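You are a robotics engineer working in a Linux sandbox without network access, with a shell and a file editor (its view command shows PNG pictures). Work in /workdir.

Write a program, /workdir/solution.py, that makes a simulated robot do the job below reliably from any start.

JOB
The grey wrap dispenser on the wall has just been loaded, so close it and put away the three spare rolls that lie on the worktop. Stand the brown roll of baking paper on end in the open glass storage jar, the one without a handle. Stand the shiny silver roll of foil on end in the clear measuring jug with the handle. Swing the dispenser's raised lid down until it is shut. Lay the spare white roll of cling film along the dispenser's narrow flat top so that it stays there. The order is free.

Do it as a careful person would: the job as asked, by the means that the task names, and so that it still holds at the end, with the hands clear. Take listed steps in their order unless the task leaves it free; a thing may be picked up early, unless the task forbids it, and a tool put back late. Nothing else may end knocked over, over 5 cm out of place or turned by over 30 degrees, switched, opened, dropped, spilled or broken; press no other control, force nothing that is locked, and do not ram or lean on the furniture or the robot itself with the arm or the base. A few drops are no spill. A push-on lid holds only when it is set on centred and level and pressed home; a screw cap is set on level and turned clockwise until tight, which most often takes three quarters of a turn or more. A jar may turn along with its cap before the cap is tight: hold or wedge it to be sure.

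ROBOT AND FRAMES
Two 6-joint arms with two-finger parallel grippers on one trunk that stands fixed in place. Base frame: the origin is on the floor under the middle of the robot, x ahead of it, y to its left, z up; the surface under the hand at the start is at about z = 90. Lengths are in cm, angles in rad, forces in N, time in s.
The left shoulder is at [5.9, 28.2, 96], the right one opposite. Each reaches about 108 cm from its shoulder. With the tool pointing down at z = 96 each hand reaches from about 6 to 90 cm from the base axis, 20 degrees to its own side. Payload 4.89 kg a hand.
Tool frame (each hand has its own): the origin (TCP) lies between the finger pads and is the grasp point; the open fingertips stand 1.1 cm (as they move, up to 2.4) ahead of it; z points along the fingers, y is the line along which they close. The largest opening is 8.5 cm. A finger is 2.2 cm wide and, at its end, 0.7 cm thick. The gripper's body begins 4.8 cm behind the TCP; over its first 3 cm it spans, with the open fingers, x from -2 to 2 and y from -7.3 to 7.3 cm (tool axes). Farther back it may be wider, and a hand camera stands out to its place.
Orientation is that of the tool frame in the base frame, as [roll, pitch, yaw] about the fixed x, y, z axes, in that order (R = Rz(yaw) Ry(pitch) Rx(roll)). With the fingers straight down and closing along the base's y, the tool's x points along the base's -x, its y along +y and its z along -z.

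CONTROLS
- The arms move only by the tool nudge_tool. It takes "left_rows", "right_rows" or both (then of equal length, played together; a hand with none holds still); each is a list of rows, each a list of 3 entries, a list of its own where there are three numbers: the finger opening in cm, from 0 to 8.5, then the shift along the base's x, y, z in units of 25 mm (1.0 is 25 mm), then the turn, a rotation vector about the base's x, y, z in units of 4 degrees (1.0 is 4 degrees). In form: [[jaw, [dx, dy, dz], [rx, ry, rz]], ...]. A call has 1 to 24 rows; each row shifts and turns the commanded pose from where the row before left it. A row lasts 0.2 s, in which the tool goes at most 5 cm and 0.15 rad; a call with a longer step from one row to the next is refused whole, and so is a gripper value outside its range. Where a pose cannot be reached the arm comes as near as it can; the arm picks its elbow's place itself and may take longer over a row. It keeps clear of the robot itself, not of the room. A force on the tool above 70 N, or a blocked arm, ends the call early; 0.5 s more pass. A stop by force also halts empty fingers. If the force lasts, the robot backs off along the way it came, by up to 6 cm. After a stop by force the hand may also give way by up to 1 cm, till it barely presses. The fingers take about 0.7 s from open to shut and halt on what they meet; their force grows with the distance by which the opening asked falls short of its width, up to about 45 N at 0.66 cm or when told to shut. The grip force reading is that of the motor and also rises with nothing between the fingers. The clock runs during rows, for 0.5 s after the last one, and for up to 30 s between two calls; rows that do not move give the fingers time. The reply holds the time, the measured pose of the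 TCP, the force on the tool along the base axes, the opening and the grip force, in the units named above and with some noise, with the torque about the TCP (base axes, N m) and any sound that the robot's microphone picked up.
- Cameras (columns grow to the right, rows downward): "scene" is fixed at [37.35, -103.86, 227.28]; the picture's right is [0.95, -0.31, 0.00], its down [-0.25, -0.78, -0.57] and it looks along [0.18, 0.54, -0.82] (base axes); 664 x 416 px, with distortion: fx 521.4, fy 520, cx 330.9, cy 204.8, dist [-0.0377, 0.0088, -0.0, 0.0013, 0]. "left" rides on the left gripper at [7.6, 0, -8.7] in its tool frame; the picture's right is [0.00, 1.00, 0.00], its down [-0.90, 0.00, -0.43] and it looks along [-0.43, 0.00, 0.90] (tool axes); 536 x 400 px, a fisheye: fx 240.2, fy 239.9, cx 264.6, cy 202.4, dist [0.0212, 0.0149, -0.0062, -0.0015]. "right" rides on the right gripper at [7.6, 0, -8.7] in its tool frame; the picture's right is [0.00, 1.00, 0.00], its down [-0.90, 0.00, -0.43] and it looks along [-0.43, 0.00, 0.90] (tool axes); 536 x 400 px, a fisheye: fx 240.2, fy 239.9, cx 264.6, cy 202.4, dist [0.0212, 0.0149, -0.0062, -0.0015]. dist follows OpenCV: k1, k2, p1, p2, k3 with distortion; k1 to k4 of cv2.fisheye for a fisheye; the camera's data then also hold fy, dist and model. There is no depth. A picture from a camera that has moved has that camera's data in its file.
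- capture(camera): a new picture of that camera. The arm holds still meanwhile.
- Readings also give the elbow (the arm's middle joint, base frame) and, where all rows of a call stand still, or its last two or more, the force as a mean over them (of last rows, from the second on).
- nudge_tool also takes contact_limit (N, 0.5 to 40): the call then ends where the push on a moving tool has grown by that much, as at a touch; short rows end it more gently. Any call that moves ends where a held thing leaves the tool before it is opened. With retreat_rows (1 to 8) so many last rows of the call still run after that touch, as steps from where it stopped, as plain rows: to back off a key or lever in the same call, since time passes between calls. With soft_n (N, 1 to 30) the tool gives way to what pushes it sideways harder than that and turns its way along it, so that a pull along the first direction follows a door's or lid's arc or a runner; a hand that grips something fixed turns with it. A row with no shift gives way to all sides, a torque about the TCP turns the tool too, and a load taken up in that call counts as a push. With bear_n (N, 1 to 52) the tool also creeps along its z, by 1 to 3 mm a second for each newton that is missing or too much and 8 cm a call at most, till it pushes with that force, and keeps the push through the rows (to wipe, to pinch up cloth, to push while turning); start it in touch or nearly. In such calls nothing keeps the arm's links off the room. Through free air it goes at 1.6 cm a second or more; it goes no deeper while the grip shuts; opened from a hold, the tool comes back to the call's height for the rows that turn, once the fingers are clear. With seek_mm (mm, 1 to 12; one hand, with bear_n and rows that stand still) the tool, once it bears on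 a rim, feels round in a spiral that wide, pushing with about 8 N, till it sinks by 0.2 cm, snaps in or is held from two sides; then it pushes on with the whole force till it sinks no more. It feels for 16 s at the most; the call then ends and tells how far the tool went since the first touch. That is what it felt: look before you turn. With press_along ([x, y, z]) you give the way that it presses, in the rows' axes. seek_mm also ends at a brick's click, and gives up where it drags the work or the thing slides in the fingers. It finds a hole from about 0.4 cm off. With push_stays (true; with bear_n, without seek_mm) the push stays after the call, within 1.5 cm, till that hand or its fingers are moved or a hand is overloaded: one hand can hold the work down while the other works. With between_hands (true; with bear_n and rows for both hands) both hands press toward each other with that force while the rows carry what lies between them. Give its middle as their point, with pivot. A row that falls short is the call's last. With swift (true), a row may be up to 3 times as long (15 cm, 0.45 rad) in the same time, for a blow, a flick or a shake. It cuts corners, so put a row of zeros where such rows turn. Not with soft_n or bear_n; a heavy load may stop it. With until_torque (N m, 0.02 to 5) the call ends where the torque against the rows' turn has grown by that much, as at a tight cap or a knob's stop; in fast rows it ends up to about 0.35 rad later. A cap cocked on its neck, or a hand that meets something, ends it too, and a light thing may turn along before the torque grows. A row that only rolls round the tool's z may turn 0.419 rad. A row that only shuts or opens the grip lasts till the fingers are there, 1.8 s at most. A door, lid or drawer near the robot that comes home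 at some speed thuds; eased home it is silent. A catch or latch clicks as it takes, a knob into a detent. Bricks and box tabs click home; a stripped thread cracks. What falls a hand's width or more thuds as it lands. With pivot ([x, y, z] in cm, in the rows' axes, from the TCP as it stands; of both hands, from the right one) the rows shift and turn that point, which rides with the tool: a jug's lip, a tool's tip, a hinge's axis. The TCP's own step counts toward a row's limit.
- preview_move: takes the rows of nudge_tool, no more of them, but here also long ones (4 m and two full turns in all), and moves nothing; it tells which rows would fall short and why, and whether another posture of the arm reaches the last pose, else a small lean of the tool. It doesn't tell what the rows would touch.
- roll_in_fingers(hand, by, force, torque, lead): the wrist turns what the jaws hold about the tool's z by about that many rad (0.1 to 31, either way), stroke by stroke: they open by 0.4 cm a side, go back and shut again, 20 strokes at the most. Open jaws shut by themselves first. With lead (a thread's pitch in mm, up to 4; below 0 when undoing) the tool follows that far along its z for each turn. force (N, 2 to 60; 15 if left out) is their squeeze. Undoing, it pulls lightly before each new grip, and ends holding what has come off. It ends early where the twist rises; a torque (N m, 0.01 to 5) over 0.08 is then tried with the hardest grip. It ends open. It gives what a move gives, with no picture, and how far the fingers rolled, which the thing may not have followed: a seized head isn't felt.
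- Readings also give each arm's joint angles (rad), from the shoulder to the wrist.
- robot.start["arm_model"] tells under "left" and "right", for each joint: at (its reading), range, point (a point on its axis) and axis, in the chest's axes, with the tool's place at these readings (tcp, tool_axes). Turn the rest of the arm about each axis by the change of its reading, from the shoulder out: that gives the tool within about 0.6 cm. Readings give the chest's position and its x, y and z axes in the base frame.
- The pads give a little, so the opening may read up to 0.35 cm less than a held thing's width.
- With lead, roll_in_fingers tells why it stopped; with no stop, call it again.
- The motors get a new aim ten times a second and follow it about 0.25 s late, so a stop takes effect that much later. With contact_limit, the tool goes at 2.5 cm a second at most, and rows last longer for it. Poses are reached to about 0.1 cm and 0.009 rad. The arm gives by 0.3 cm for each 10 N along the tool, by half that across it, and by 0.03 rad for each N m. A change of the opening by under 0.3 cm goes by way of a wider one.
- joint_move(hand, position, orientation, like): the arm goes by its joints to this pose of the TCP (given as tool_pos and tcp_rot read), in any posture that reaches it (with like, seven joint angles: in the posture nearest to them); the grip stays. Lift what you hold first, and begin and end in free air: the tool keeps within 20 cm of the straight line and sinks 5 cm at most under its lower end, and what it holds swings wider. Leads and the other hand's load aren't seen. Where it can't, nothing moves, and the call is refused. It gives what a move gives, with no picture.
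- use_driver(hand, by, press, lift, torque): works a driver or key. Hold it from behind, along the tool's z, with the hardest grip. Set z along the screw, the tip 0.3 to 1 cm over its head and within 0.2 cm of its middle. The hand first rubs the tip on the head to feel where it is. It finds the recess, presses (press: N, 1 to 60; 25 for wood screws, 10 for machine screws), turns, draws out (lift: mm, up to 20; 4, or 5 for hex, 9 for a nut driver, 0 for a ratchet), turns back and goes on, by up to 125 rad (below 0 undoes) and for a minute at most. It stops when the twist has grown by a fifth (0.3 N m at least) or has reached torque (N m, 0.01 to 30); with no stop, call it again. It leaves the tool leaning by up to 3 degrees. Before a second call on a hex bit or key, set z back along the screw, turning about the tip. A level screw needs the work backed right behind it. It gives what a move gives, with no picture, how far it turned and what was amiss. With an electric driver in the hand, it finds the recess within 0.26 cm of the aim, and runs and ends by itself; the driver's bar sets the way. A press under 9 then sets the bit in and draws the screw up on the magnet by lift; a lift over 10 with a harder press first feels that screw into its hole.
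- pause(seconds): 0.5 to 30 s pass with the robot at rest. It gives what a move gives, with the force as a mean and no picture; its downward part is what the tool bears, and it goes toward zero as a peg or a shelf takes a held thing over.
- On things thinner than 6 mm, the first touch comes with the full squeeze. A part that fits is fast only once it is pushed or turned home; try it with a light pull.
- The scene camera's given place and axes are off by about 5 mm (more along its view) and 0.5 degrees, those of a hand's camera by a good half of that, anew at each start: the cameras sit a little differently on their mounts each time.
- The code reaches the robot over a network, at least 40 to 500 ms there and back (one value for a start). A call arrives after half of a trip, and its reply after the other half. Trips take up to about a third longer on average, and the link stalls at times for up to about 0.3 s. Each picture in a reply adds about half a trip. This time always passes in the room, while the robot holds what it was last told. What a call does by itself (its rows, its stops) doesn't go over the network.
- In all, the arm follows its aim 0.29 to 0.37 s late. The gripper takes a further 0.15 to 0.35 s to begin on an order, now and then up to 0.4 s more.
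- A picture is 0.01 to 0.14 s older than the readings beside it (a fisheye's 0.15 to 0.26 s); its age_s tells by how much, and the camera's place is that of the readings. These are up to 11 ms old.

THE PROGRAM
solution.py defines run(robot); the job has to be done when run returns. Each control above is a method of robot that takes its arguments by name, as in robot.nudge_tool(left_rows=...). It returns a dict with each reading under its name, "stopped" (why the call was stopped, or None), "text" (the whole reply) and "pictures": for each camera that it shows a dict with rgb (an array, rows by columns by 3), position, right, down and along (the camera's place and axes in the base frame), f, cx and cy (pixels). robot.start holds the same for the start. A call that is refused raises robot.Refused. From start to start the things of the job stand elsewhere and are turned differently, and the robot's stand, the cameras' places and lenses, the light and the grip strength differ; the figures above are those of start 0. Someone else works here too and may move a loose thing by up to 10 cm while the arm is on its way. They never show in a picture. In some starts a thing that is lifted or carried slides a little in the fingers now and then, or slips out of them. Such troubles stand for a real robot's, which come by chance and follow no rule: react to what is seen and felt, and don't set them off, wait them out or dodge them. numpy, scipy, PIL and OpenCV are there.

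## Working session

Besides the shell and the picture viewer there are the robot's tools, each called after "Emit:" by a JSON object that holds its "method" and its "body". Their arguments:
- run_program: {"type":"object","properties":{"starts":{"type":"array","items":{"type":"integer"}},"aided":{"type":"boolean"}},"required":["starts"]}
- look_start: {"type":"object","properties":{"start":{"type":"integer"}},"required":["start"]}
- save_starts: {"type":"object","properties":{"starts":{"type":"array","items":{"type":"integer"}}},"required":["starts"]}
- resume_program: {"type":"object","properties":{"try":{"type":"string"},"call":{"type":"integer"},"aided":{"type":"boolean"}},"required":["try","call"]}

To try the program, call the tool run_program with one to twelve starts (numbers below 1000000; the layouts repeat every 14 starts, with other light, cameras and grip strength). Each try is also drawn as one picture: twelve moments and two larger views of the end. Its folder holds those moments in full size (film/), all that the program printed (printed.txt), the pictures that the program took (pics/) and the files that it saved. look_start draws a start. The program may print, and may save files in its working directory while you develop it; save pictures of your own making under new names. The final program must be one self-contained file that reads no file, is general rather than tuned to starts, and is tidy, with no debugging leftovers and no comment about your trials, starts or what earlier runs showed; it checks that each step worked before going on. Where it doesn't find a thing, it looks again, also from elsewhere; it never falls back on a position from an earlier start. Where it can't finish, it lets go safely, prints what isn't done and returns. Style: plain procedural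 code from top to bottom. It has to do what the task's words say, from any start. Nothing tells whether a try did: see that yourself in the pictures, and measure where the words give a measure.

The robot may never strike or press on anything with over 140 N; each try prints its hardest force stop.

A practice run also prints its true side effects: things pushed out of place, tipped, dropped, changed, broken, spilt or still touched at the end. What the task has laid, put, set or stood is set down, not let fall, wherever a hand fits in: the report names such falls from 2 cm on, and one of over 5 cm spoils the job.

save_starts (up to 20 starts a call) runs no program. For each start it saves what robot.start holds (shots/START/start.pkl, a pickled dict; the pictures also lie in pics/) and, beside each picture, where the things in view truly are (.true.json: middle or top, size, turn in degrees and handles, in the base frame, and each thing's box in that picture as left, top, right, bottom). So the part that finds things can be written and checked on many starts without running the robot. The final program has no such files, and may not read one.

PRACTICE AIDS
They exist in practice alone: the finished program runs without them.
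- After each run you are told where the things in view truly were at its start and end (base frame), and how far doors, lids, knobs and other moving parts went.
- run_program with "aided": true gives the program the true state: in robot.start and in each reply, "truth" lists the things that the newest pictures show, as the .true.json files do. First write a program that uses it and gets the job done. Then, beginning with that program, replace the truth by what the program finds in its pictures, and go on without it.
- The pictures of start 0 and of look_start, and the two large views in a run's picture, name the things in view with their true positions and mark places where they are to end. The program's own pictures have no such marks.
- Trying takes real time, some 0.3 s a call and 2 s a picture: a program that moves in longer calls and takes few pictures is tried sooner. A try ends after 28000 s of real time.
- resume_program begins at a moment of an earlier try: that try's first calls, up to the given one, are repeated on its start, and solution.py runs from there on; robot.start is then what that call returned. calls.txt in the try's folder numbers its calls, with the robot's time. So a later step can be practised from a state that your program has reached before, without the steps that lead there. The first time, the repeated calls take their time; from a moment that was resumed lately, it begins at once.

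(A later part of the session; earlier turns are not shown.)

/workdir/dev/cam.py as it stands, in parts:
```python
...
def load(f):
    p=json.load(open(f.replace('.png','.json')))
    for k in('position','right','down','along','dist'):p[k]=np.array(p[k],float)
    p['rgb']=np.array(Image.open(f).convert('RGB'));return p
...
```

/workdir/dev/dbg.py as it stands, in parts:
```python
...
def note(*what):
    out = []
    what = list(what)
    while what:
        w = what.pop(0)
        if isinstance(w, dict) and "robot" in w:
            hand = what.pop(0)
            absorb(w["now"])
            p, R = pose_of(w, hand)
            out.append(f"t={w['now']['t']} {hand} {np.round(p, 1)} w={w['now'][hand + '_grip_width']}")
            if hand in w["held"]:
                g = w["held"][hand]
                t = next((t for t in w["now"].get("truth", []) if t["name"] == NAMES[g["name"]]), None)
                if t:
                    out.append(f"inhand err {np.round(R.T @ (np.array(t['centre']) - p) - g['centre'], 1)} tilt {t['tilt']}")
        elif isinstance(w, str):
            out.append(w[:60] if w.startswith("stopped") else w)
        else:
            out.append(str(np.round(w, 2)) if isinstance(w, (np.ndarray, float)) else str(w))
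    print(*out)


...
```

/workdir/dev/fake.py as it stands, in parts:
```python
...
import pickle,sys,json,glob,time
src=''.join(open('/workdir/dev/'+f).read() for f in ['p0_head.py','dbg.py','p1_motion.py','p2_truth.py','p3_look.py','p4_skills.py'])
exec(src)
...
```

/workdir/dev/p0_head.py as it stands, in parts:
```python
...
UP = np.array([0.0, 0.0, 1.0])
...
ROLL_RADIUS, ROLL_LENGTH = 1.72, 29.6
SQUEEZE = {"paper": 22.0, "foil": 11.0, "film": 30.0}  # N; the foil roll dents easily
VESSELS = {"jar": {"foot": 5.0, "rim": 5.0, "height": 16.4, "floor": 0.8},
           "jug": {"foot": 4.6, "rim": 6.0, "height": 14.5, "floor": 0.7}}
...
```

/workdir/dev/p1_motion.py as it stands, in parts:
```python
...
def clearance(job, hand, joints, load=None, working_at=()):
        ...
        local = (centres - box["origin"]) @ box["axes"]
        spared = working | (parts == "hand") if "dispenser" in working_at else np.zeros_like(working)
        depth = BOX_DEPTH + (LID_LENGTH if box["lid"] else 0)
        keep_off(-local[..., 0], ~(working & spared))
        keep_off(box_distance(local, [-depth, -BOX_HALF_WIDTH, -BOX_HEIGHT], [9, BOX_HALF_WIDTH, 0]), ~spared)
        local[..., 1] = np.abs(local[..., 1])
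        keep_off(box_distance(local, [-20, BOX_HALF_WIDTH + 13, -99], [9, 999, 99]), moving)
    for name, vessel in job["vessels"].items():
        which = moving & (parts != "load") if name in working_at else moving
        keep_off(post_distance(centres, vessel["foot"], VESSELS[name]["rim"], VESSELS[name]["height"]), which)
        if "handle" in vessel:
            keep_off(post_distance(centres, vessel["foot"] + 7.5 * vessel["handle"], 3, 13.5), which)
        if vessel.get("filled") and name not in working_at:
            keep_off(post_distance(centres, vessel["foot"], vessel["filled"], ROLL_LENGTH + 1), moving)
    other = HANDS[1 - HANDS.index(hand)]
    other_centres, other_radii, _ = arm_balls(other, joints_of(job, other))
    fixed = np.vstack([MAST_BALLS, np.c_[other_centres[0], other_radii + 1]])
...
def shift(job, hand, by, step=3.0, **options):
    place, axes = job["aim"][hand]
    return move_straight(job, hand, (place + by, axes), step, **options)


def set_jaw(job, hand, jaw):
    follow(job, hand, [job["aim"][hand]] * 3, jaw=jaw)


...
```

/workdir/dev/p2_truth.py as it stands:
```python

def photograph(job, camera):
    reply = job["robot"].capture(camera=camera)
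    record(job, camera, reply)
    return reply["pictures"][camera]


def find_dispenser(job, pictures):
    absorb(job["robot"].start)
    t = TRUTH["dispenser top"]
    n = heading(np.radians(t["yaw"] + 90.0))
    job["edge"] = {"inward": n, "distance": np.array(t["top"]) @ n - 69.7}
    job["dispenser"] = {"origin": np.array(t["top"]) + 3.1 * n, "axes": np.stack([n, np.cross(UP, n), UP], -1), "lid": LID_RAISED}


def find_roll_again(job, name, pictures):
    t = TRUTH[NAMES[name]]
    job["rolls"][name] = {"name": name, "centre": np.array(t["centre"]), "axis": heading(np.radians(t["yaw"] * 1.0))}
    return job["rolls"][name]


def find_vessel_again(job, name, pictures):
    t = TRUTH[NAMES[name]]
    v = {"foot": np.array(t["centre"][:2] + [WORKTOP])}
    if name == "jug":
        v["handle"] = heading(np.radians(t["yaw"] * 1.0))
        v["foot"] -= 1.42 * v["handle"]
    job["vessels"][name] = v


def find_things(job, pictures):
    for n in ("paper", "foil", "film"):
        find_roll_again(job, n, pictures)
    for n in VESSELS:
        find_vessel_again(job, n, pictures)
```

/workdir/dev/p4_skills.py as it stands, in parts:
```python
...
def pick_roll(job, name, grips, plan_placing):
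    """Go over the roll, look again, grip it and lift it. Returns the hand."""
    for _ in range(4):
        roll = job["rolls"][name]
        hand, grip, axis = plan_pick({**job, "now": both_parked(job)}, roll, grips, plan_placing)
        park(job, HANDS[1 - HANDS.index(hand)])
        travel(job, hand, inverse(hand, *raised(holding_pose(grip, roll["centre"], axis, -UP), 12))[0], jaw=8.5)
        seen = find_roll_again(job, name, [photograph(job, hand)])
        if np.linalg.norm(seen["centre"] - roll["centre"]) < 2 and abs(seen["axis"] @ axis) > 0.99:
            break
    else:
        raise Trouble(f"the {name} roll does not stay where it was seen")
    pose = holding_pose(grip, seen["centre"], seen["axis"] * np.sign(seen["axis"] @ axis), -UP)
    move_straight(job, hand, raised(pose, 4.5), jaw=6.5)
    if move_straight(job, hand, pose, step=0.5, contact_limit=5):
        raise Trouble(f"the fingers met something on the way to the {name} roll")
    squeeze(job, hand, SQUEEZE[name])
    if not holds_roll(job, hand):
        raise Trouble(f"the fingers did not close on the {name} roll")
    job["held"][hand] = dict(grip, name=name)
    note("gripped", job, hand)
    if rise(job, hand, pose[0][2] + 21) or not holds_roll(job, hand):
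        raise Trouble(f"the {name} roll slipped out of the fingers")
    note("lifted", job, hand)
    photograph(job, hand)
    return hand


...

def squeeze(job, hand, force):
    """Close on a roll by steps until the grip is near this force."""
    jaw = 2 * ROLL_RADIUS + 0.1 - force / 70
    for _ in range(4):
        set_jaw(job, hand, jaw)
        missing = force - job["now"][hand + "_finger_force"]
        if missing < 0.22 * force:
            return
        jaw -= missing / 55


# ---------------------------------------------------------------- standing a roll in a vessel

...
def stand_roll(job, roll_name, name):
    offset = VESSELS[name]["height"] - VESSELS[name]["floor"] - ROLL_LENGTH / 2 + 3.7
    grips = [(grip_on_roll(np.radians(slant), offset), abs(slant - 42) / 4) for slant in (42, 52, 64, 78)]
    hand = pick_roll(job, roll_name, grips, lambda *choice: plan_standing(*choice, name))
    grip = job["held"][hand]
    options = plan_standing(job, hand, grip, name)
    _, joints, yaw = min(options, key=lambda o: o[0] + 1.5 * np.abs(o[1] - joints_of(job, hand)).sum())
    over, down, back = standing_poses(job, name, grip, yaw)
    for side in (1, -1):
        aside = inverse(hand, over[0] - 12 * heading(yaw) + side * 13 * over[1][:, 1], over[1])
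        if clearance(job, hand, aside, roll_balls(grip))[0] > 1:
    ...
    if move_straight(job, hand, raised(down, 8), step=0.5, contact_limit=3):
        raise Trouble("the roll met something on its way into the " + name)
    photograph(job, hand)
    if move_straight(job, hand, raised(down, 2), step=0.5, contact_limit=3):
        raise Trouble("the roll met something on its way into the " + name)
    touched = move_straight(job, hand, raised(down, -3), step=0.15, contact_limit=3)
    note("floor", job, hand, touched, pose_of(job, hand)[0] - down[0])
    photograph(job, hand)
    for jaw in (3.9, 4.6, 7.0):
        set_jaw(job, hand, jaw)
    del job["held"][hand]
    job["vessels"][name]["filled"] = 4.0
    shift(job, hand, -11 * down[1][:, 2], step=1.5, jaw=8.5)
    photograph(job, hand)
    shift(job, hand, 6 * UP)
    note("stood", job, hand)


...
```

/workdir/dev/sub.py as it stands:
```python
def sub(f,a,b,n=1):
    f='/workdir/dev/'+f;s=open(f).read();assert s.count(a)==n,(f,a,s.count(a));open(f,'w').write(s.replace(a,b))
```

Emit:
{"method": "run_program", "body": {"starts": [7,1,2,4,6,8], "aided": true}}

```text
start 7: the program ran to its end; ended at 223 s after 104 calls; force stops 0; side effects: none; picture: runs/013_start7/film.png
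truly, at the start (base frame, cm): new baking paper roll middle [51.0, 3.0, 91.7], turned -176.0 degrees; glass storage jar middle [37.4, 14.8, 98.2], turned -22.0 degrees; new kitchen foil roll middle [55.0, -18.0, 91.7], turned -178.0 degrees; measuring jug middle [45.7, -40.4, 97.2], turned -151.0 degrees; dispenser lid middle [93.2, -4.3, 130.3], turned to 101.7 degrees (shut 0.0, open 102.0); new cling film roll middle [71.0, -7.0, 91.7], turned 0.0 degrees; dispenser top top [101.9, -4.3, 132.0], turned -90.0 degrees
truly, at the end (base frame, cm): new baking paper roll middle [37.4, 14.8, 105.3], turned 105.0 degrees; glass storage jar middle [37.4, 14.8, 98.2], turned -22.0 degrees; new kitchen foil roll middle [47.0, -39.7, 105.2], turned -135.0 degrees; measuring jug middle [45.7, -40.4, 97.2], turned -151.0 degrees; dispenser lid middle [99.1, -4.3, 122.2], turned to -0.0 degrees (shut 0.0, open 102.0); new cling film roll middle [102.9, -7.3, 133.7], turned 0.0 degrees; dispenser top top [101.9, -4.3, 132.0], turned -90.0 degrees
truly, parts that move: dispenser lid turns from 0 (shut) to 102 (open) degrees: 101.7 at the start, 0 to 101.7 on the way, -0 at the end; foil flap turns from 0 (shut) to 60 (open) degrees: -0 at the start, -0 to -0 on the way, -0 at the end; film clip's sprung half turns from -6 (shut) to 28 (open) degrees: -2.4 at the start, -2.4 to -2.4 on the way, -2.4 at the end; film clip's sprung half turns from -6 (shut) to 28 (open) degrees: -2.4 at the start, -2.4 to -2.4 on the way, -2.4 at the end; film clip's sprung half turns from -6 (shut) to 28 (open) degrees: -2.4 at the start, -2.4 to -2.4 on the way, -2.4 at the end; top right kitchen unit drawer slides from 0 (shut) to 575 (open) mm: 0 at the start, 0 to 0 on the way, 0 at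 the end
lid stopped in row 11 (right hand): the force on the tool change -6.25
gripped t=71.0 right [63.  -7.  92.9] w=3.41 inhand err [-0.  0.  0.] tilt 90
lifted t=74.5 right [ 63.   -7.  113.8] w=3.41 inhand err [ 0.1 -0.  -0. ] tilt 90
laying [ 1.  -3.   2.9] [7.58 0.   2.8 ]
before t=84.2 right [ 88.1 -15.3 137.2] w=3.41 inhand err [-0.   0.   0.3] tilt 89
wall t=94.4 right [101.  -15.3 136. ] w=3.41 inhand err [-0.1 -0.1  0.3] tilt 89 None [-0.   -0.04 -0.1 ]
top t=96.8 right [101.  -15.3 135.3] w=3.41 inhand err [-0.1 -0.   0.4] tilt 89 stopped in row 8 (right hand): the force on the tool changed [-0.02  0.02 -0.82]
open t=99.5 right [100.9 -15.2 135.7] w=4.22
drawn t=110.4 right [ 97.6 -15.2 135.6] w=4.24
laid t=116.4 right [ 70.   -4.2 145.9] w=8.53
gripped t=130.2 right [ 57.8 -17.9  92.7] w=3.49 inhand err [ 0.1 -0.   0. ] tilt 90
lifted t=133.7 right [ 57.6 -18.  113.7] w=3.49 inhand err [ 0.1 -0.  -0. ] tilt 90
over t=142.1 right [ 47.9 -39.  125.7] w=3.49 inhand err [0.1 0.  0. ] tilt 180
floor t=155.4 right [ 47.7 -39.  108. ] w=3.49 inhand err [ 0.1 -0.   0. ] tilt 180 stopped in row 16 (right hand): the force on the tool change [ 0.04 -0.02 -0.23]
stood t=165.7 right [ 52.9 -33.8 122.1] w=8.51
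gripped t=183.2 left [55.6  3.3 92.8] w=3.61 inhand err [ 0.  -0.   0.1] tilt 90
lifted t=186.6 left [ 55.3   3.4 113.7] w=3.61 inhand err [0.  0.1 0.1] tilt 90
over t=194.1 left [ 37.6  13.9 129.5] w=3.61 inhand err [ 0.1 -0.   0.1] tilt 180
floor t=208.4 left [ 37.8  13.8 109.9] w=3.61 inhand err [ 0.1 -0.   0.1] tilt 180 stopped in row 17 (left hand): the force on the tool changed [ 0.08 -0.02 -0.22]
stood t=218.5 left [ 39.6   6.6 124. ] w=8.51

start 1: the program ran to its end; ended at 202 s after 104 calls; force stops 0; side effects: none; picture: runs/013_start1/film.png
truly, at the start (base frame, cm): new baking paper roll middle [46.0, -22.0, 91.7], turned -176.0 degrees; glass storage jar middle [36.1, -6.2, 98.2], turned 148.0 degrees; new kitchen foil roll middle [50.0, -43.0, 91.7], turned -178.0 degrees; measuring jug middle [36.1, -72.7, 97.2], turned 95.0 degrees; dispenser lid middle [88.2, -29.3, 130.3], turned to 101.7 degrees (shut 0.0, open 102.0); new cling film roll middle [66.0, -32.0, 91.7], turned 0.0 degrees; dispenser top top [96.9, -29.3, 132.0], turned -90.0 degrees; lid middle [64.0, 20.0, 95.9], turned -84.0 degrees; food box middle [64.0, 20.0, 93.0], turned -84.0 degrees; lunch box catch middle [75.3, 23.3, 94.4], turned to 0.0 degrees (shut 0.0, open 90.0); sponge middle [67.0, 46.0, 91.6]; lunch box lid middle [82.7, 23.0, 96.7], turned to -0.0 degrees (shut 0.0, open 105.0); bread roll middle [64.0, 2.0, 92.3]
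truly, at the end (base frame, cm): new baking paper roll middle [35.9, -6.3, 105.3], turned 150.0 degrees; glass storage jar middle [36.1, -6.2, 98.2], turned 148.0 degrees; new kitchen foil roll middle [34.8, -74.1, 105.2], turned 180.0 degrees; measuring jug middle [36.1, -72.7, 97.2], turned 95.0 degrees; dispenser lid middle [94.1, -29.3, 122.2], turned to -0.0 degrees (shut 0.0, open 102.0); new cling film roll middle [98.3, -29.3, 133.8], turned 0.0 degrees; dispenser top top [96.9, -29.3, 132.0], turned -90.0 degrees
truly, parts that move: dispenser lid turns from 0 (shut) to 102 (open) degrees: 101.7 at the start, -0 to 101.7 on the way, -0 at the end; lunch box catch turns from 0 (shut) to 90 (open) degrees: 0 at the start, 0 to 0 on the way, 0 at the end; lunch box lid turns from 0 (shut) to 105 (open) degrees: -0 at the start, -0 to -0 on the way, -0 at the end; foil flap turns from 0 (shut) to 60 (open) degrees: -0 at the start, -0 to -0 on the way, -0 at the end; film clip's sprung half turns from -6 (shut) to 28 (open) degrees: -2.4 at the start, -2.4 to -2.4 on the way, -2.4 at the end; film clip's sprung half turns from -6 (shut) to 28 (open) degrees: -2.4 at the start, -2.4 to -2.4 on the way, -2.4 at the end; film clip's sprung half turns from -6 (shut) to 28 (open) degrees: -2.4 at the start, -2.4 to -2.4 on the way, -2.4 at the end
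lid stopped in row 11 (right hand): the force on the tool change -6.25
gripped t=61.6 right [ 66.  -32.1  92.8] w=3.38 inhand err [-0.  -0.   0.1] tilt 90
lifted t=64.9 right [ 65.9 -32.1 113.8] w=3.38 inhand err [ 0.  -0.   0.1] tilt 89
laying [-1.   0.   0.7] [-0.    0.    0.98]
before t=69.1 right [ 85.4 -29.3 137. ] w=3.38 inhand err [-0.   0.   0.1] tilt 90
wall t=76.3 right [ 97.1 -29.4 136.3] w=3.38 inhand err [0.  0.  0.1] tilt 90 stopped in row 22 (right hand): the force on the tool change [-1.32 -0.08  0.24]
top t=79.8 right [ 96.8 -29.4 135.2] w=3.38 inhand err [-0.1 -0.   0.1] tilt 90 stopped in row 10 (right hand): the force on the tool change [-1.62 -0.06 -0.81]
open t=82.7 right [ 96.8 -29.3 135.6] w=4.22
drawn t=93.1 right [ 93.4 -29.4 135.7] w=4.22
laid t=98.6 right [ 65.1 -29.3 146. ] w=8.54
gripped t=112.3 right [ 52.8 -42.8  92.8] w=3.49 inhand err [0.  0.1 0.1] tilt 90
lifted t=115.6 right [ 52.8 -42.8 113.8] w=3.49 inhand err [-0.   0.   0.2] tilt 95
over t=124.8 right [ 37.3 -74.1 125.8] w=3.49 inhand err [-0.  -0.   0.2] tilt 175
floor t=137.4 right [ 37.3 -74.1 108.1] w=3.49 inhand err [-0.  -0.   0.2] tilt 175 stopped in row 17 (right hand): the force on the tool change [ 0.03 -0.02 -0.09]
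stood t=146.3 right [ 44.8 -74.  122.4] w=8.52
gripped t=161.7 right [ 50.5 -21.7  92.8] w=3.62 inhand err [-0.1  0.1  0.1] tilt 90
lifted t=165.0 right [ 50.6 -21.6 113.7] w=3.62 inhand err [-0.1 -0.   0. ] tilt 90
over t=172.9 right [ 37.   -6.7 129.5] w=3.62 inhand err [-0.1  0.1  0.1] tilt 179
floor t=186.1 right [ 37.   -6.6 109.9] w=3.62 inhand err [-0.1  0.   0.1] tilt 179 stopped in row 17 (right hand): the force on the tool change [ 0.03  0.11 -0.24]
stood t=194.9 right [ 43.5 -10.4 124.1] w=8.5

start 2: the program ran to its end; ended at 195 s after 103 calls; force stops 0; side effects: none; picture: runs/013_start2/film.png
truly, at the start (base frame, cm): new baking paper roll middle [41.0, 23.0, 91.7], turned -176.0 degrees; glass storage jar middle [40.0, 50.1, 98.2], turned -74.0 degrees; new kitchen foil roll middle [45.0, 2.0, 91.7], turned -178.0 degrees; measuring jug middle [29.5, -14.4, 97.2], turned 64.0 degrees; dispenser lid middle [83.2, 15.8, 130.3], turned to 101.7 degrees (shut 0.0, open 102.0); new cling film roll middle [61.0, 13.0, 91.7], turned 0.0 degrees; dispenser top top [91.9, 15.8, 132.0], turned -90.0 degrees; tomato middle [63.0, -36.0, 93.1], turned -90.0 degrees; cereal bowl middle [61.0, -15.0, 93.4], turned -90.0 degrees; cherry tomato middle [61.0, -16.8, 92.2], turned -90.0 degrees; cherry tomato middle [59.4, -14.1, 92.2], turned -10.0 degrees; side plate middle [62.0, -37.0, 91.0], turned -70.0 degrees; cherry tomato middle [62.6, -14.1, 92.2], turned -50.0 degrees; apple middle [77.5, -25.0, 93.3], turned -90.0 degrees; mug middle [68.5, -52.0, 94.7], turned 10.0 degrees; lemon middle [78.0, -12.0, 92.8], turned -65.0 degrees
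truly, at the end (base frame, cm): new baking paper roll middle [40.1, 50.0, 105.3], turned 134.0 degrees; glass storage jar middle [40.0, 50.1, 98.2], turned -74.0 degrees; new kitchen foil roll middle [27.8, -16.1, 105.2], turned -165.0 degrees; measuring jug middle [29.5, -14.4, 97.2], turned 64.0 degrees; dispenser lid middle [89.1, 15.8, 122.2], turned to -0.0 degrees (shut 0.0, open 102.0); new cling film roll middle [92.9, 15.7, 133.7], turned 48.0 degrees; dispenser top top [91.9, 15.8, 132.0], turned -90.0 degrees
truly, parts that move: dispenser lid turns from 0 (shut) to 102 (open) degrees: 101.7 at the start, 0 to 101.7 on the way, -0 at the end; foil flap turns from 0 (shut) to 60 (open) degrees: -0 at the start, -0 to -0 on the way, -0 at the end; film clip's sprung half turns from -6 (shut) to 28 (open) degrees: -2.4 at the start, -2.4 to -2.4 on the way, -2.4 at the end; film clip's sprung half turns from -6 (shut) to 28 (open) degrees: -2.4 at the start, -2.4 to -2.4 on the way, -2.4 at the end; film clip's sprung half turns from -6 (shut) to 28 (open) degrees: -2.4 at the start, -2.4 to -2.4 on the way, -2.4 at the end; lunch box catch turns from 0 (shut) to 90 (open) degrees: 0 at the start, 0 to 0 on the way, 0 at the end; lunch box lid turns from 0 (shut) to 105 (open) degrees: -0 at the start, -0 to -0 on the way, -0 at the end
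lid stopped in row 11 (left hand): the force on the tool changed -6.26
gripped t=56.7 left [61.1 13.  92.7] w=3.4 inhand err [ 0.1 -0.   0. ] tilt 90
lifted t=60.1 left [ 61.1  13.1 113.7] w=3.4 inhand err [0.1 0.  0. ] tilt 90
laying [-1.   0.   0.7] [-0.    0.    0.98]
before t=64.3 left [ 80.4  15.8 137.1] w=3.4 inhand err [ 0.1 -0.  -0. ] tilt 90
wall t=71.5 left [ 92.1  15.8 136.3] w=3.4 inhand err [0.1 0.  0. ] tilt 90 stopped in row 22 (left hand): the force on the tool changed [-1.3   0.03  0.22]
top t=75.2 left [ 91.9  15.8 135.3] w=3.4 inhand err [0.1 0.  0. ] tilt 90 stopped in row 10 (left hand): the force on the tool changed [-1.49  0.05 -0.78]
open t=77.9 left [ 91.9  15.8 135.6] w=4.2
drawn t=88.4 left [ 88.3  15.8 135.6] w=4.2
laid t=93.9 left [ 60.   15.7 145.9] w=8.53
gripped t=110.2 left [47.7  2.1 92.7] w=3.32 inhand err [-0.  0. -0.] tilt 90
lifted t=113.5 left [ 47.7   2.1 113.7] w=3.32 inhand err [-0.1  0.   0. ] tilt 94
over t=121.6 left [ 29.9 -15.4 125.6] w=3.32 inhand err [ 0.   0.1 -0. ] tilt 176
floor t=134.1 left [ 29.8 -15.5 108. ] w=3.32 inhand err [-0. -0. -0.] tilt 176 stopped in row 17 (left hand): the force on the tool changed [-0.04 -0.05 -0.23]
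stood t=143.5 left [ 37.  -13.6 122.1] w=8.46
gripped t=158.0 left [45.6 23.4 92.7] w=3.57 inhand err [ 0.1 -0.   0.1] tilt 90
lifted t=161.3 left [ 45.5  23.3 113.7] w=3.57 inhand err [ 0.1 -0.   0.1] tilt 90
over t=168.6 left [ 40.8  49.4 129.4] w=3.57 inhand err [ 0.1 -0.   0. ] tilt 180
floor t=181.6 left [ 40.8  49.4 109.9] w=3.57 inhand err [0.1 0.  0.1] tilt 180 stopped in row 16 (left hand): the force on the tool changed [ 0.08  0.04 -0.17]
stood t=190.5 left [ 46.   44.2 124.2] w=8.52

start 4: the program ran to its end; ended at 227 s after 105 calls; force stops 0; side effects: none; picture: runs/013_start4/film.png
truly, at the start (base frame, cm): new baking paper roll middle [41.0, 43.0, 91.7], turned -176.0 degrees; glass storage jar middle [30.6, 55.4, 98.2], turned -52.0 degrees; new kitchen foil roll middle [45.0, 22.0, 91.7], turned -178.0 degrees; measuring jug middle [37.1, -10.0, 97.2], turned -161.0 degrees; dispenser lid middle [83.2, 35.8, 130.3], turned to 101.7 degrees (shut 0.0, open 102.0); new cling film roll middle [61.0, 33.0, 91.7], turned 0.0 degrees; dispenser top top [91.9, 35.8, 132.0], turned -90.0 degrees; mug middle [68.5, -32.0, 94.7], turned 10.0 degrees; tomato middle [63.0, -16.0, 93.1], turned -90.0 degrees; side plate middle [62.0, -17.0, 91.0], turned -70.0 degrees; kitchen scale middle [61.0, -48.0, 90.9], turned -93.0 degrees; kitchen scale tare button middle [52.1, -53.0, 91.9], slid to -0.0 (shut 0.0, open 0.2)
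truly, at the end (base frame, cm): new baking paper roll middle [30.5, 55.3, 105.3], turned 150.0 degrees; glass storage jar middle [30.6, 55.4, 98.2], turned -52.0 degrees; new kitchen foil roll middle [39.5, -10.2, 105.2], turned -49.0 degrees; measuring jug middle [37.1, -10.0, 97.2], turned -161.0 degrees; dispenser lid middle [89.1, 35.8, 122.2], turned to -0.0 degrees (shut 0.0, open 102.0); new cling film roll middle [93.0, 35.8, 133.7], turned 5.0 degrees; dispenser top top [91.9, 35.8, 132.0], turned -90.0 degrees
truly, parts that move: dispenser lid turns from 0 (shut) to 102 (open) degrees: 101.7 at the start, 0 to 101.7 on the way, -0 at the end; kitchen scale tare button slides from 0 (shut) to 2 (open) mm: -0 at the start, -0 to -0 on the way, -0 at the end; lunch box catch turns from 0 (shut) to 90 (open) degrees: 0 at the start, 0 to 0 on the way, 0 at the end; lunch box lid turns from 0 (shut) to 105 (open) degrees: -0 at the start, -0 to -0 on the way, -0 at the end; foil flap turns from 0 (shut) to 60 (open) degrees: -0 at the start, -0 to -0 on the way, -0 at the end; film clip's sprung half turns from -6 (shut) to 28 (open) degrees: -2.4 at the start, -2.4 to -2.4 on the way, -2.4 at the end; film clip's sprung half turns from -6 (shut) to 28 (open) degrees: -2.4 at the start, -2.4 to -2.4 on the way, -2.4 at the end; film clip's sprung half turns from -6 (shut) to 28 (open) degrees: -2.4 at the start, -2.4 to -2.4 on the way, -2.4 at the end
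lid stopped in row 11 (left hand): the force on the tool changed -6.24
gripped t=71.6 left [61.  33.  92.7] w=3.4 inhand err [-0.   0.   0.1] tilt 90
lifted t=75.2 left [ 61.1  33.  113.7] w=3.4 inhand err [0.  0.  0.1] tilt 90
laying [1.  0.  0.7] [-0.    0.    0.98]
before t=80.0 left [ 80.4  35.8 137.1] w=3.4 inhand err [-0.  0.  0.] tilt 90
wall t=88.5 left [ 92.1  35.8 136.3] w=3.4 inhand err [-0.  0.  0.] tilt 90 stopped in row 23 (left hand): the force on the tool changed [-1.32  0.04  0.27]
top t=92.7 left [ 91.8  35.8 135.3] w=3.4 inhand err [ 0.  -0.   0.1] tilt 90 stopped in row 10 (left hand): the force on the tool changed [-1.56 -0.05 -0.79]
open t=95.9 left [ 91.8  35.8 135.6] w=4.22
drawn t=107.2 left [ 88.3  35.8 135.6] w=4.23
laid t=113.3 left [ 60.1  35.7 146. ] w=8.51
gripped t=131.1 left [47.8 22.1 92.7] w=3.48 inhand err [ 0.1 -0.   0. ] tilt 90
lifted t=134.7 left [ 47.8  22.  113.7] w=3.48 inhand err [ 0.  -0.   0.1] tilt 95
over t=141.8 left [ 37.7  -8.8 125.6] w=3.48 inhand err [-0.  -0.   0.1] tilt 175
floor t=156.1 left [ 37.7  -8.8 108. ] w=3.48 inhand err [-0.   0.   0.1] tilt 175 stopped in row 18 (left hand): the force on the tool changed [ 0.   -0.05 -0.18]
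stood t=167.3 left [ 32.5  -3.6 122.2] w=8.52
gripped t=183.1 left [45.5 43.4 92.8] w=3.71 inhand err [0.  0.1 0.1] tilt 90
lifted t=186.8 left [ 45.5  43.4 113.7] w=3.6 inhand err [-0.   0.1  0.1] tilt 90
over t=195.7 left [ 31.5  54.9 129.5] w=3.6 inhand err [0.1 0.1 0.1] tilt 179
floor t=210.6 left [ 31.5  54.9 109.9] w=3.6 inhand err [0.1 0.  0.1] tilt 179 stopped in row 17 (left hand): the force on the tool changed [ 0.   -0.01 -0.2 ]
stood t=221.6 left [ 37.9  51.1 124. ] w=8.52

start 6: the program ran to its end; ended at 191 s after 102 calls; force stops 0; side effects: none; picture: runs/013_start6/film.png
truly, at the start (base frame, cm): new baking paper roll middle [41.0, 28.0, 91.7], turned -176.0 degrees; glass storage jar middle [42.1, 46.5, 98.2], turned -154.0 degrees; new kitchen foil roll middle [45.0, 7.0, 91.7], turned -178.0 degrees; measuring jug middle [42.6, -2.4, 97.2], turned 1.0 degrees; dispenser lid middle [83.2, 20.8, 130.3], turned to 101.7 degrees (shut 0.0, open 102.0); new cling film roll middle [61.0, 18.0, 91.7], turned 0.0 degrees; dispenser top top [91.9, 20.8, 132.0], turned -90.0 degrees; tomato middle [63.0, -31.0, 93.1], turned -90.0 degrees; side plate middle [62.0, -32.0, 91.0], turned -70.0 degrees; cherry tomato middle [61.0, -11.8, 92.2], turned -90.0 degrees; cereal bowl middle [61.0, -10.0, 93.4], turned -90.0 degrees; cherry tomato middle [59.4, -9.1, 92.2], turned -10.0 degrees; cherry tomato middle [62.6, -9.1, 92.2], turned -50.0 degrees; mug middle [68.5, -47.0, 94.7], turned 10.0 degrees; apple middle [77.5, -20.0, 93.3], turned -90.0 degrees
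truly, at the end (base frame, cm): new baking paper roll middle [41.9, 46.5, 105.3], turned 120.0 degrees; glass storage jar middle [42.1, 46.5, 98.2], turned -154.0 degrees; new kitchen foil roll middle [41.3, -2.6, 105.2], turned -150.0 degrees; measuring jug middle [42.6, -2.4, 97.2], turned 1.0 degrees; dispenser lid middle [89.1, 20.8, 122.2], turned to -0.0 degrees (shut 0.0, open 102.0); new cling film roll middle [92.7, 20.9, 133.7], turned 0.0 degrees; dispenser top top [91.9, 20.8, 132.0], turned -90.0 degrees
truly, parts that move: dispenser lid turns from 0 (shut) to 102 (open) degrees: 101.7 at the start, -0 to 101.7 on the way, -0 at the end; foil flap turns from 0 (shut) to 60 (open) degrees: -0 at the start, -0 to -0 on the way, -0 at the end; film clip's sprung half turns from -6 (shut) to 28 (open) degrees: -2.4 at the start, -2.4 to -2.4 on the way, -2.4 at the end; film clip's sprung half turns from -6 (shut) to 28 (open) degrees: -2.4 at the start, -2.4 to -2.4 on the way, -2.4 at the end; film clip's sprung half turns from -6 (shut) to 28 (open) degrees: -2.4 at the start, -2.4 to -2.4 on the way, -2.4 at the end; top right kitchen unit drawer slides from 0 (shut) to 575 (open) mm: 0 at the start, 0 to 0 on the way, 0 at the end; second right kitchen unit drawer slides from 0 (shut) to 575 (open) mm: 0 at the start, 0 to 0 on the way, 0 at the end; lunch box catch turns from 0 (shut) to 90 (open) degrees: 0 at the start, 0 to 0 on the way, 0 at the end
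lid stopped in row 10 (left hand): the force on the tool changed -6.24
gripped t=58.9 left [61.  18.2 92.8] w=3.4 inhand err [0.1 0.  0.1] tilt 90
lifted t=62.2 left [ 61.1  18.1 113.5] w=3.4 inhand err [0.1 0.  0. ] tilt 90
laying [1.  0.  0.7] [-0.    0.    0.98]
before t=66.2 left [ 80.3  21.  137. ] w=3.36 inhand err [ 0.1 -0.1  0.1] tilt 90
wall t=73.4 left [ 92.1  20.8 136.2] w=3.36 inhand err [ 0.1 -0.   0.1] tilt 90 stopped in row 23 (left hand): the force on the tool changed [-1.27  0.    0.1 ]
top t=76.7 left [ 91.9  21.  135.3] w=3.36 inhand err [ 0.  -0.   0.1] tilt 90 stopped in row 9 (left hand): the force on the tool changed  [-1.51  0.17 -0.78]
open t=79.3 left [ 91.8  20.9 135.6] w=4.15
drawn t=89.5 left [ 88.4  20.9 135.6] w=4.19
laid t=95.0 left [ 60.   20.6 146. ] w=8.53
gripped t=109.8 left [47.6  7.  92.7] w=3.47 inhand err [-0.   0.  -0.1] tilt 90
lifted t=113.2 left [ 47.7   7.  113.8] w=3.47 inhand err [ 0. -0. -0.] tilt 90
over t=120.8 left [ 41.9  -1.9 125.9] w=3.47 inhand err [ 0.  0. -0.] tilt 180
floor t=133.2 left [ 42.   -2.1 107.8] w=3.47 inhand err [-0.   0.  -0.1] tilt 180 stopped in row 18 (left hand): the force on the tool changed [-0.03 -0.16 -0.35]
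stood t=142.2 left [ 48.5   1.8 122.1] w=8.52
gripped t=156.0 left [45.4 28.4 92.8] w=3.61 inhand err [-0.1  0.1 -0. ] tilt 90
lifted t=159.3 left [ 45.5  28.5 113.6] w=3.61 inhand err [-0.   0.1  0. ] tilt 90
over t=166.1 left [ 42.7  45.6 129.8] w=3.61 inhand err [-0.1  0.   0. ] tilt 180
floor t=178.8 left [ 42.6  45.6 109.8] w=3.61 inhand err [-0.1  0.1  0.1] tilt 180 stopped in row 17 (left hand): the force on the tool changed [-0.02  0.05 -0.3 ]
stood t=187.5 left [ 46.3  39.2 124.2] w=8.54

start 8: the program ran to its end; ended at 205 s after 104 calls; force stops 0; side effects: box foil roll broken; picture: runs/013_start8/film.png
truly, at the start (base frame, cm): new baking paper roll middle [41.0, 43.0, 91.7], turned -176.0 degrees; glass storage jar middle [43.9, 53.0, 98.2], turned 175.0 degrees; new kitchen foil roll middle [45.0, 22.0, 91.7], turned -178.0 degrees; measuring jug middle [36.7, 5.0, 97.2], turned 149.0 degrees; dispenser lid middle [83.2, 35.8, 130.3], turned to 101.7 degrees (shut 0.0, open 102.0); new cling film roll middle [61.0, 33.0, 91.7], turned 0.0 degrees; dispenser top top [91.9, 35.8, 132.0], turned -90.0 degrees; mug middle [68.5, -32.0, 94.7], turned 10.0 degrees; tomato middle [63.0, -16.0, 93.1], turned -90.0 degrees; side plate middle [62.0, -17.0, 91.0], turned -70.0 degrees; kitchen scale middle [61.0, -48.0, 90.9], turned -93.0 degrees; kitchen scale tare button middle [52.1, -53.0, 91.9], slid to -0.0 (shut 0.0, open 0.2)
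truly, at the end (base frame, cm): new baking paper roll middle [43.4, 53.6, 105.3], turned 117.0 degrees; glass storage jar middle [43.9, 53.0, 98.2], turned 175.0 degrees; new kitchen foil roll middle [36.8, 3.6, 105.2], turned -149.0 degrees; measuring jug middle [36.7, 5.0, 97.2], turned 150.0 degrees; dispenser lid middle [89.1, 35.8, 122.2], turned to -0.0 degrees (shut 0.0, open 102.0); new cling film roll middle [92.9, 36.0, 133.7], turned 177.0 degrees; dispenser top top [91.9, 35.8, 132.0], turned -90.0 degrees
truly, parts that move: dispenser lid turns from 0 (shut) to 102 (open) degrees: 101.7 at the start, 0 to 101.7 on the way, -0 at the end; kitchen scale tare button slides from 0 (shut) to 2 (open) mm: -0 at the start, -0 to -0 on the way, -0 at the end; lunch box catch turns from 0 (shut) to 90 (open) degrees: 0 at the start, 0 to 0 on the way, 0 at the end; lunch box lid turns from 0 (shut) to 105 (open) degrees: -0 at the start, -0 to -0 on the way, -0 at the end; foil flap turns from 0 (shut) to 60 (open) degrees: -0 at the start, -0 to -0 on the way, -0 at the end; film clip's sprung half turns from -6 (shut) to 28 (open) degrees: -2.4 at the start, -2.4 to -2.4 on the way, -2.4 at the end; film clip's sprung half turns from -6 (shut) to 28 (open) degrees: -2.4 at the start, -2.4 to -2.4 on the way, -2.4 at the end; top right kitchen unit drawer slides from 0 (shut) to 575 (open) mm: 0 at the start, 0 to 0 on the way, 0 at the end
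lid stopped in row 11 (left hand): the force on the tool changed -6.26
gripped t=62.1 left [61.2 33.1 92.6] w=3.35 inhand err [ 0.2  0.  -0.1] tilt 90
lifted t=65.5 left [ 61.   33.1 113.7] w=3.35 inhand err [ 0.1  0.  -0.1] tilt 90
laying [1.  0.  0.7] [-0.    0.    0.98]
before t=69.6 left [ 80.5  35.8 137. ] w=3.35 inhand err [ 0.1 -0.  -0. ] tilt 90
wall t=77.5 left [ 92.1  35.8 136.3] w=3.35 inhand err [ 0.1  0.  -0.1] tilt 90 stopped in row 21 (left hand): the force on the tool changed [-1.3   0.02  0.21]
top t=81.2 left [ 91.8  35.8 135.3] w=3.35 inhand err [ 0.2  0.1 -0.1] tilt 90 stopped in row 10 (left hand): the force on the tool changed [-1.55  0.03 -0.8 ]
open t=83.9 left [ 91.8  35.8 135.6] w=4.15
drawn t=94.3 left [ 88.4  35.8 135.5] w=4.2
laid t=99.8 left [ 60.   35.9 145.8] w=8.52
gripped t=116.8 left [47.7 22.1 92.7] w=3.16 inhand err [ 0. -0.  0.] tilt 90
lifted t=120.2 left [ 47.7  22.1 113.8] w=3.16 inhand err [-0.  0.  0.] tilt 95
over t=128.0 left [ 38.6   4.7 125.6] w=3.16 inhand err [0.1 0.  0.3] tilt 175
floor t=140.0 left [ 38.8   4.8 108.2] w=3.16 inhand err [ 0.  -0.   0.3] tilt 175 stopped in row 16 (left hand): the force on the tool changed [0.04 0.   0.03]
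stood t=149.5 left [ 45.2   8.5 122.4] w=8.53
gripped t=168.7 left [36.5 42.7 93. ] w=3.55 inhand err [-0.   0.   0.2] tilt 90
lifted t=172.1 left [ 36.5  42.5 114. ] w=3.55 inhand err [-0.   0.   0.1] tilt 90
over t=178.3 left [ 44.5  52.2 129.4] w=3.55 inhand err [-0.   0.1  0.3] tilt 2
floor t=191.2 left [ 44.5  52.  109.9] w=3.55 inhand err [0.1 0.  0.3] tilt 2 stopped in row 17 (left hand): the force on the tool changed [-0.01  0.01 -0.16]
stood t=199.8 left [ 49.8  42.6 118.2] w=8.52
```

```bash
cd /workdir; python3 - <<'E'
import pickle
for n in (7,1,2,4,6,8):
    R=pickle.load(open(f'runs/013_start{n}/records.pkl','rb'))
    print(n,len(R))
    for i,r in enumerate(R):
        for h,g in r['held'].items():
            if r['by'].startswith('pick'):print('  ',i,r['by'],g['name'],r['now'][h+'_grip_width'],r['now'][h+'_finger_force'],r['now'][h+'_ft_torque'],r['now'][h+'_wrist_force'])
for i,r in enumerate(R):print(i,r['camera'],r['by'],end='; ')
E
grep -n "" runs/013_start8/calls.txt | sed -n 48,62p; grep -n "" runs/013_start1/calls.txt | sed -n 48,62p
```

```text
7 34
   12 pick_roll/lay_film film 3.41 23.3 [0.03, 0.09, 0.01] [-0.3, 0.4, -0.6]
   18 pick_roll/stand_roll foil 3.49 10.7 [-0.02, -0.06, 0.02] [0.1, -0.3, -1.2]
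   26 pick_roll/stand_roll paper 3.61 21.3 [0.02, -0.08, 0.0] [-0.4, 0.1, -1.0]
1 34
   12 pick_roll/lay_film film 3.38 29.0 [-0.03, -0.04, 0.01] [0.7, -0.3, -1.1]
   18 pick_roll/stand_roll foil 3.49 8.8 [0.03, -0.02, -0.05] [0.8, 0.4, -0.9]
   26 pick_roll/stand_roll paper 3.62 18.1 [0.04, -0.11, 0.01] [0.6, -0.3, -2.0]
2 34
   12 pick_roll/lay_film film 3.4 30.2 [0.02, 0.0, 0.0] [0.5, -0.4, -0.8]
   18 pick_roll/stand_roll foil 3.32 6.8 [0.01, -0.04, 0.03] [0.3, -0.4, -1.3]
   26 pick_roll/stand_roll paper 3.57 22.6 [-0.01, -0.06, -0.02] [0.6, -0.5, -1.4]
4 34
   12 pick_roll/lay_film film 3.4 21.9 [-0.05, 0.02, 0.05] [0.0, 0.3, -1.5]
   18 pick_roll/stand_roll foil 3.48 8.4 [0.01, -0.07, 0.05] [0.4, 0.0, -1.0]
   26 pick_roll/stand_roll paper 3.6 16.8 [-0.02, -0.09, 0.0] [-0.2, 0.5, -0.6]
6 34
   12 pick_roll/lay_film film 3.4 24.2 [0.0, 0.02, 0.01] [-0.1, -0.1, -1.1]
   18 pick_roll/stand_roll foil 3.47 12.1 [0.0, -0.07, -0.02] [-0.5, 0.4, -0.8]
   26 pick_roll/stand_roll paper 3.61 20.9 [0.01, -0.07, -0.02] [0.3, 0.5, -2.4]
8 34
   12 pick_roll/lay_film film 3.35 34.5 [0.0, -0.07, 0.01] [-0.2, 1.1, -2.0]
   18 pick_roll/stand_roll foil 3.16 7.5 [0.0, -0.04, -0.02] [-0.2, -0.6, -0.7]
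   26 pick_roll/stand_roll paper 3.55 21.0 [-0.01, 0.07, -0.02] [-0.4, -0.2, -1.7]
0 left look_at/look_round; 1 right look_at/look_round; 2 scene look_round/run; 3 left look_at/look_round; 4 right look_at/look_round; 5 left look_at/look_round; 6 left look_at/look_round; 7 scene look_round/run; 8 left look_at/shut_lid; 9 left look_at/shut_lid; 10 left look_at/shut_lid; 11 left pick_roll/lay_film; 12 left pick_roll/lay_film; 13 left lay_film/run; 14 scene lay_film/run; 15 left lay_film/run; 16 left look_at/lay_film; 17 left pick_roll/stand_roll; 18 left pick_roll/stand_roll; 19 left stand_roll/<lambda>; 20 left stand_roll/<lambda>; 21 scene stand_roll/<lambda>; 22 left stand_roll/<lambda>; 23 left stand_roll/<lambda>; 24 left stand_roll/<lambda>; 25 left pick_roll/stand_roll; 26 left pick_roll/stand_roll; 27 left stand_roll/<lambda>; 28 left stand_roll/<lambda>; 29 scene stand_roll/<lambda>; 30 left stand_roll/<lambda>; 31 left stand_roll/<lambda>; 32 left stand_roll/<lambda>; 33 scene run/<module>; 48:48 94.3 s nudge_tool
49:49 96.4 s nudge_tool
50:50 99.8 s nudge_tool
51:51 99.9 s capture
52:52 104.5 s nudge_tool
53:53 104.5 s capture
54:54 105.9 s nudge_tool
55:55 108.7 s nudge_tool
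56:56 111.3 s nudge_tool
57:57 113.5 s nudge_tool
58:58 115.5 s nudge_tool
59:59 116.8 s nudge_tool
60:60 120.2 s nudge_tool
61:61 120.2 s capture
62:62 125.8 s nudge_tool
48:48 95.2 s nudge_tool
49:49 98.6 s nudge_tool
50:50 98.7 s capture
51:51 103.3 s nudge_tool
52:52 103.5 s capture
53:53 104.8 s nudge_tool
54:54 107.5 s nudge_tool
55:55 109.5 s nudge_tool
56:56 111.0 s nudge_tool
57:57 112.3 s nudge_tool
58:58 115.6 s nudge_tool
59:59 115.7 s capture
60:60 121.5 s nudge_tool
61:61 122.6 s nudge_tool
62:62 122.7 s capture
```

```bash
cd /workdir/dev; python3 - <<'E'
from sub import sub
sub('p0_head.py','''SQUEEZE = {"paper": 22.0, "foil": 11.0, "film": 30.0}  # N; the foil roll dents easily
''','''GRIP_OPENING = {"paper": 3.15, "foil": 3.28, "film": 2.75}  # the foil roll dents easily
''')
sub('p4_skills.py','''    squeeze(job, hand, SQUEEZE[name])
''','''    set_jaw(job, hand, GRIP_OPENING[name])
''')
s=open('p4_skills.py').read()
a=s.index('def squeeze');b=s.index('# ---------------------------------------------------------------- standing')
open('p4_skills.py','w').write(s[:a]+s[b:])
sub('p4_skills.py','''    offset = VESSELS[name]["height"] - VESSELS[name]["floor"] - ROLL_LENGTH / 2 + 3.7
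''','''    offset = {"jug": 2.0, "jar": 4.5}[name]
''')
sub('p4_skills.py','''    for jaw in (3.9, 4.6, 7.0):''','''    for jaw in (3.9, 5.6):''')
sub('p4_skills.py','''step=1.5, jaw=8.5)
    photograph(job, hand)
    shift(job, hand, 6 * UP)''','''step=1.0)
    photograph(job, hand)
    shift(job, hand, 6 * UP, jaw=8.5)
    photograph(job, hand)''')
sub('p1_motion.py','''        which = moving & (parts != "load") if name in working_at else moving''','''        which = moving & ~working if name in working_at else moving''')
sub('dbg.py','''w={w['now'][hand + '_grip_width']}")''','''w={w['now'][hand + '_grip_width']} F={w['now'][hand + '_finger_force']}")''')
sub('dbg.py','w[:60] if','w[:17] if')
E
python3 fake.py 0 1 2 3 4 6 7 8 9 10 11 12 13 2>&1 | grep -E "TROUBLE|Error|edge"; ./build.sh p0_head.py dbg.py p1_motion.py p2_truth.py p3_look.py p4_skills.py
```

```text
733 ../solution.py
```

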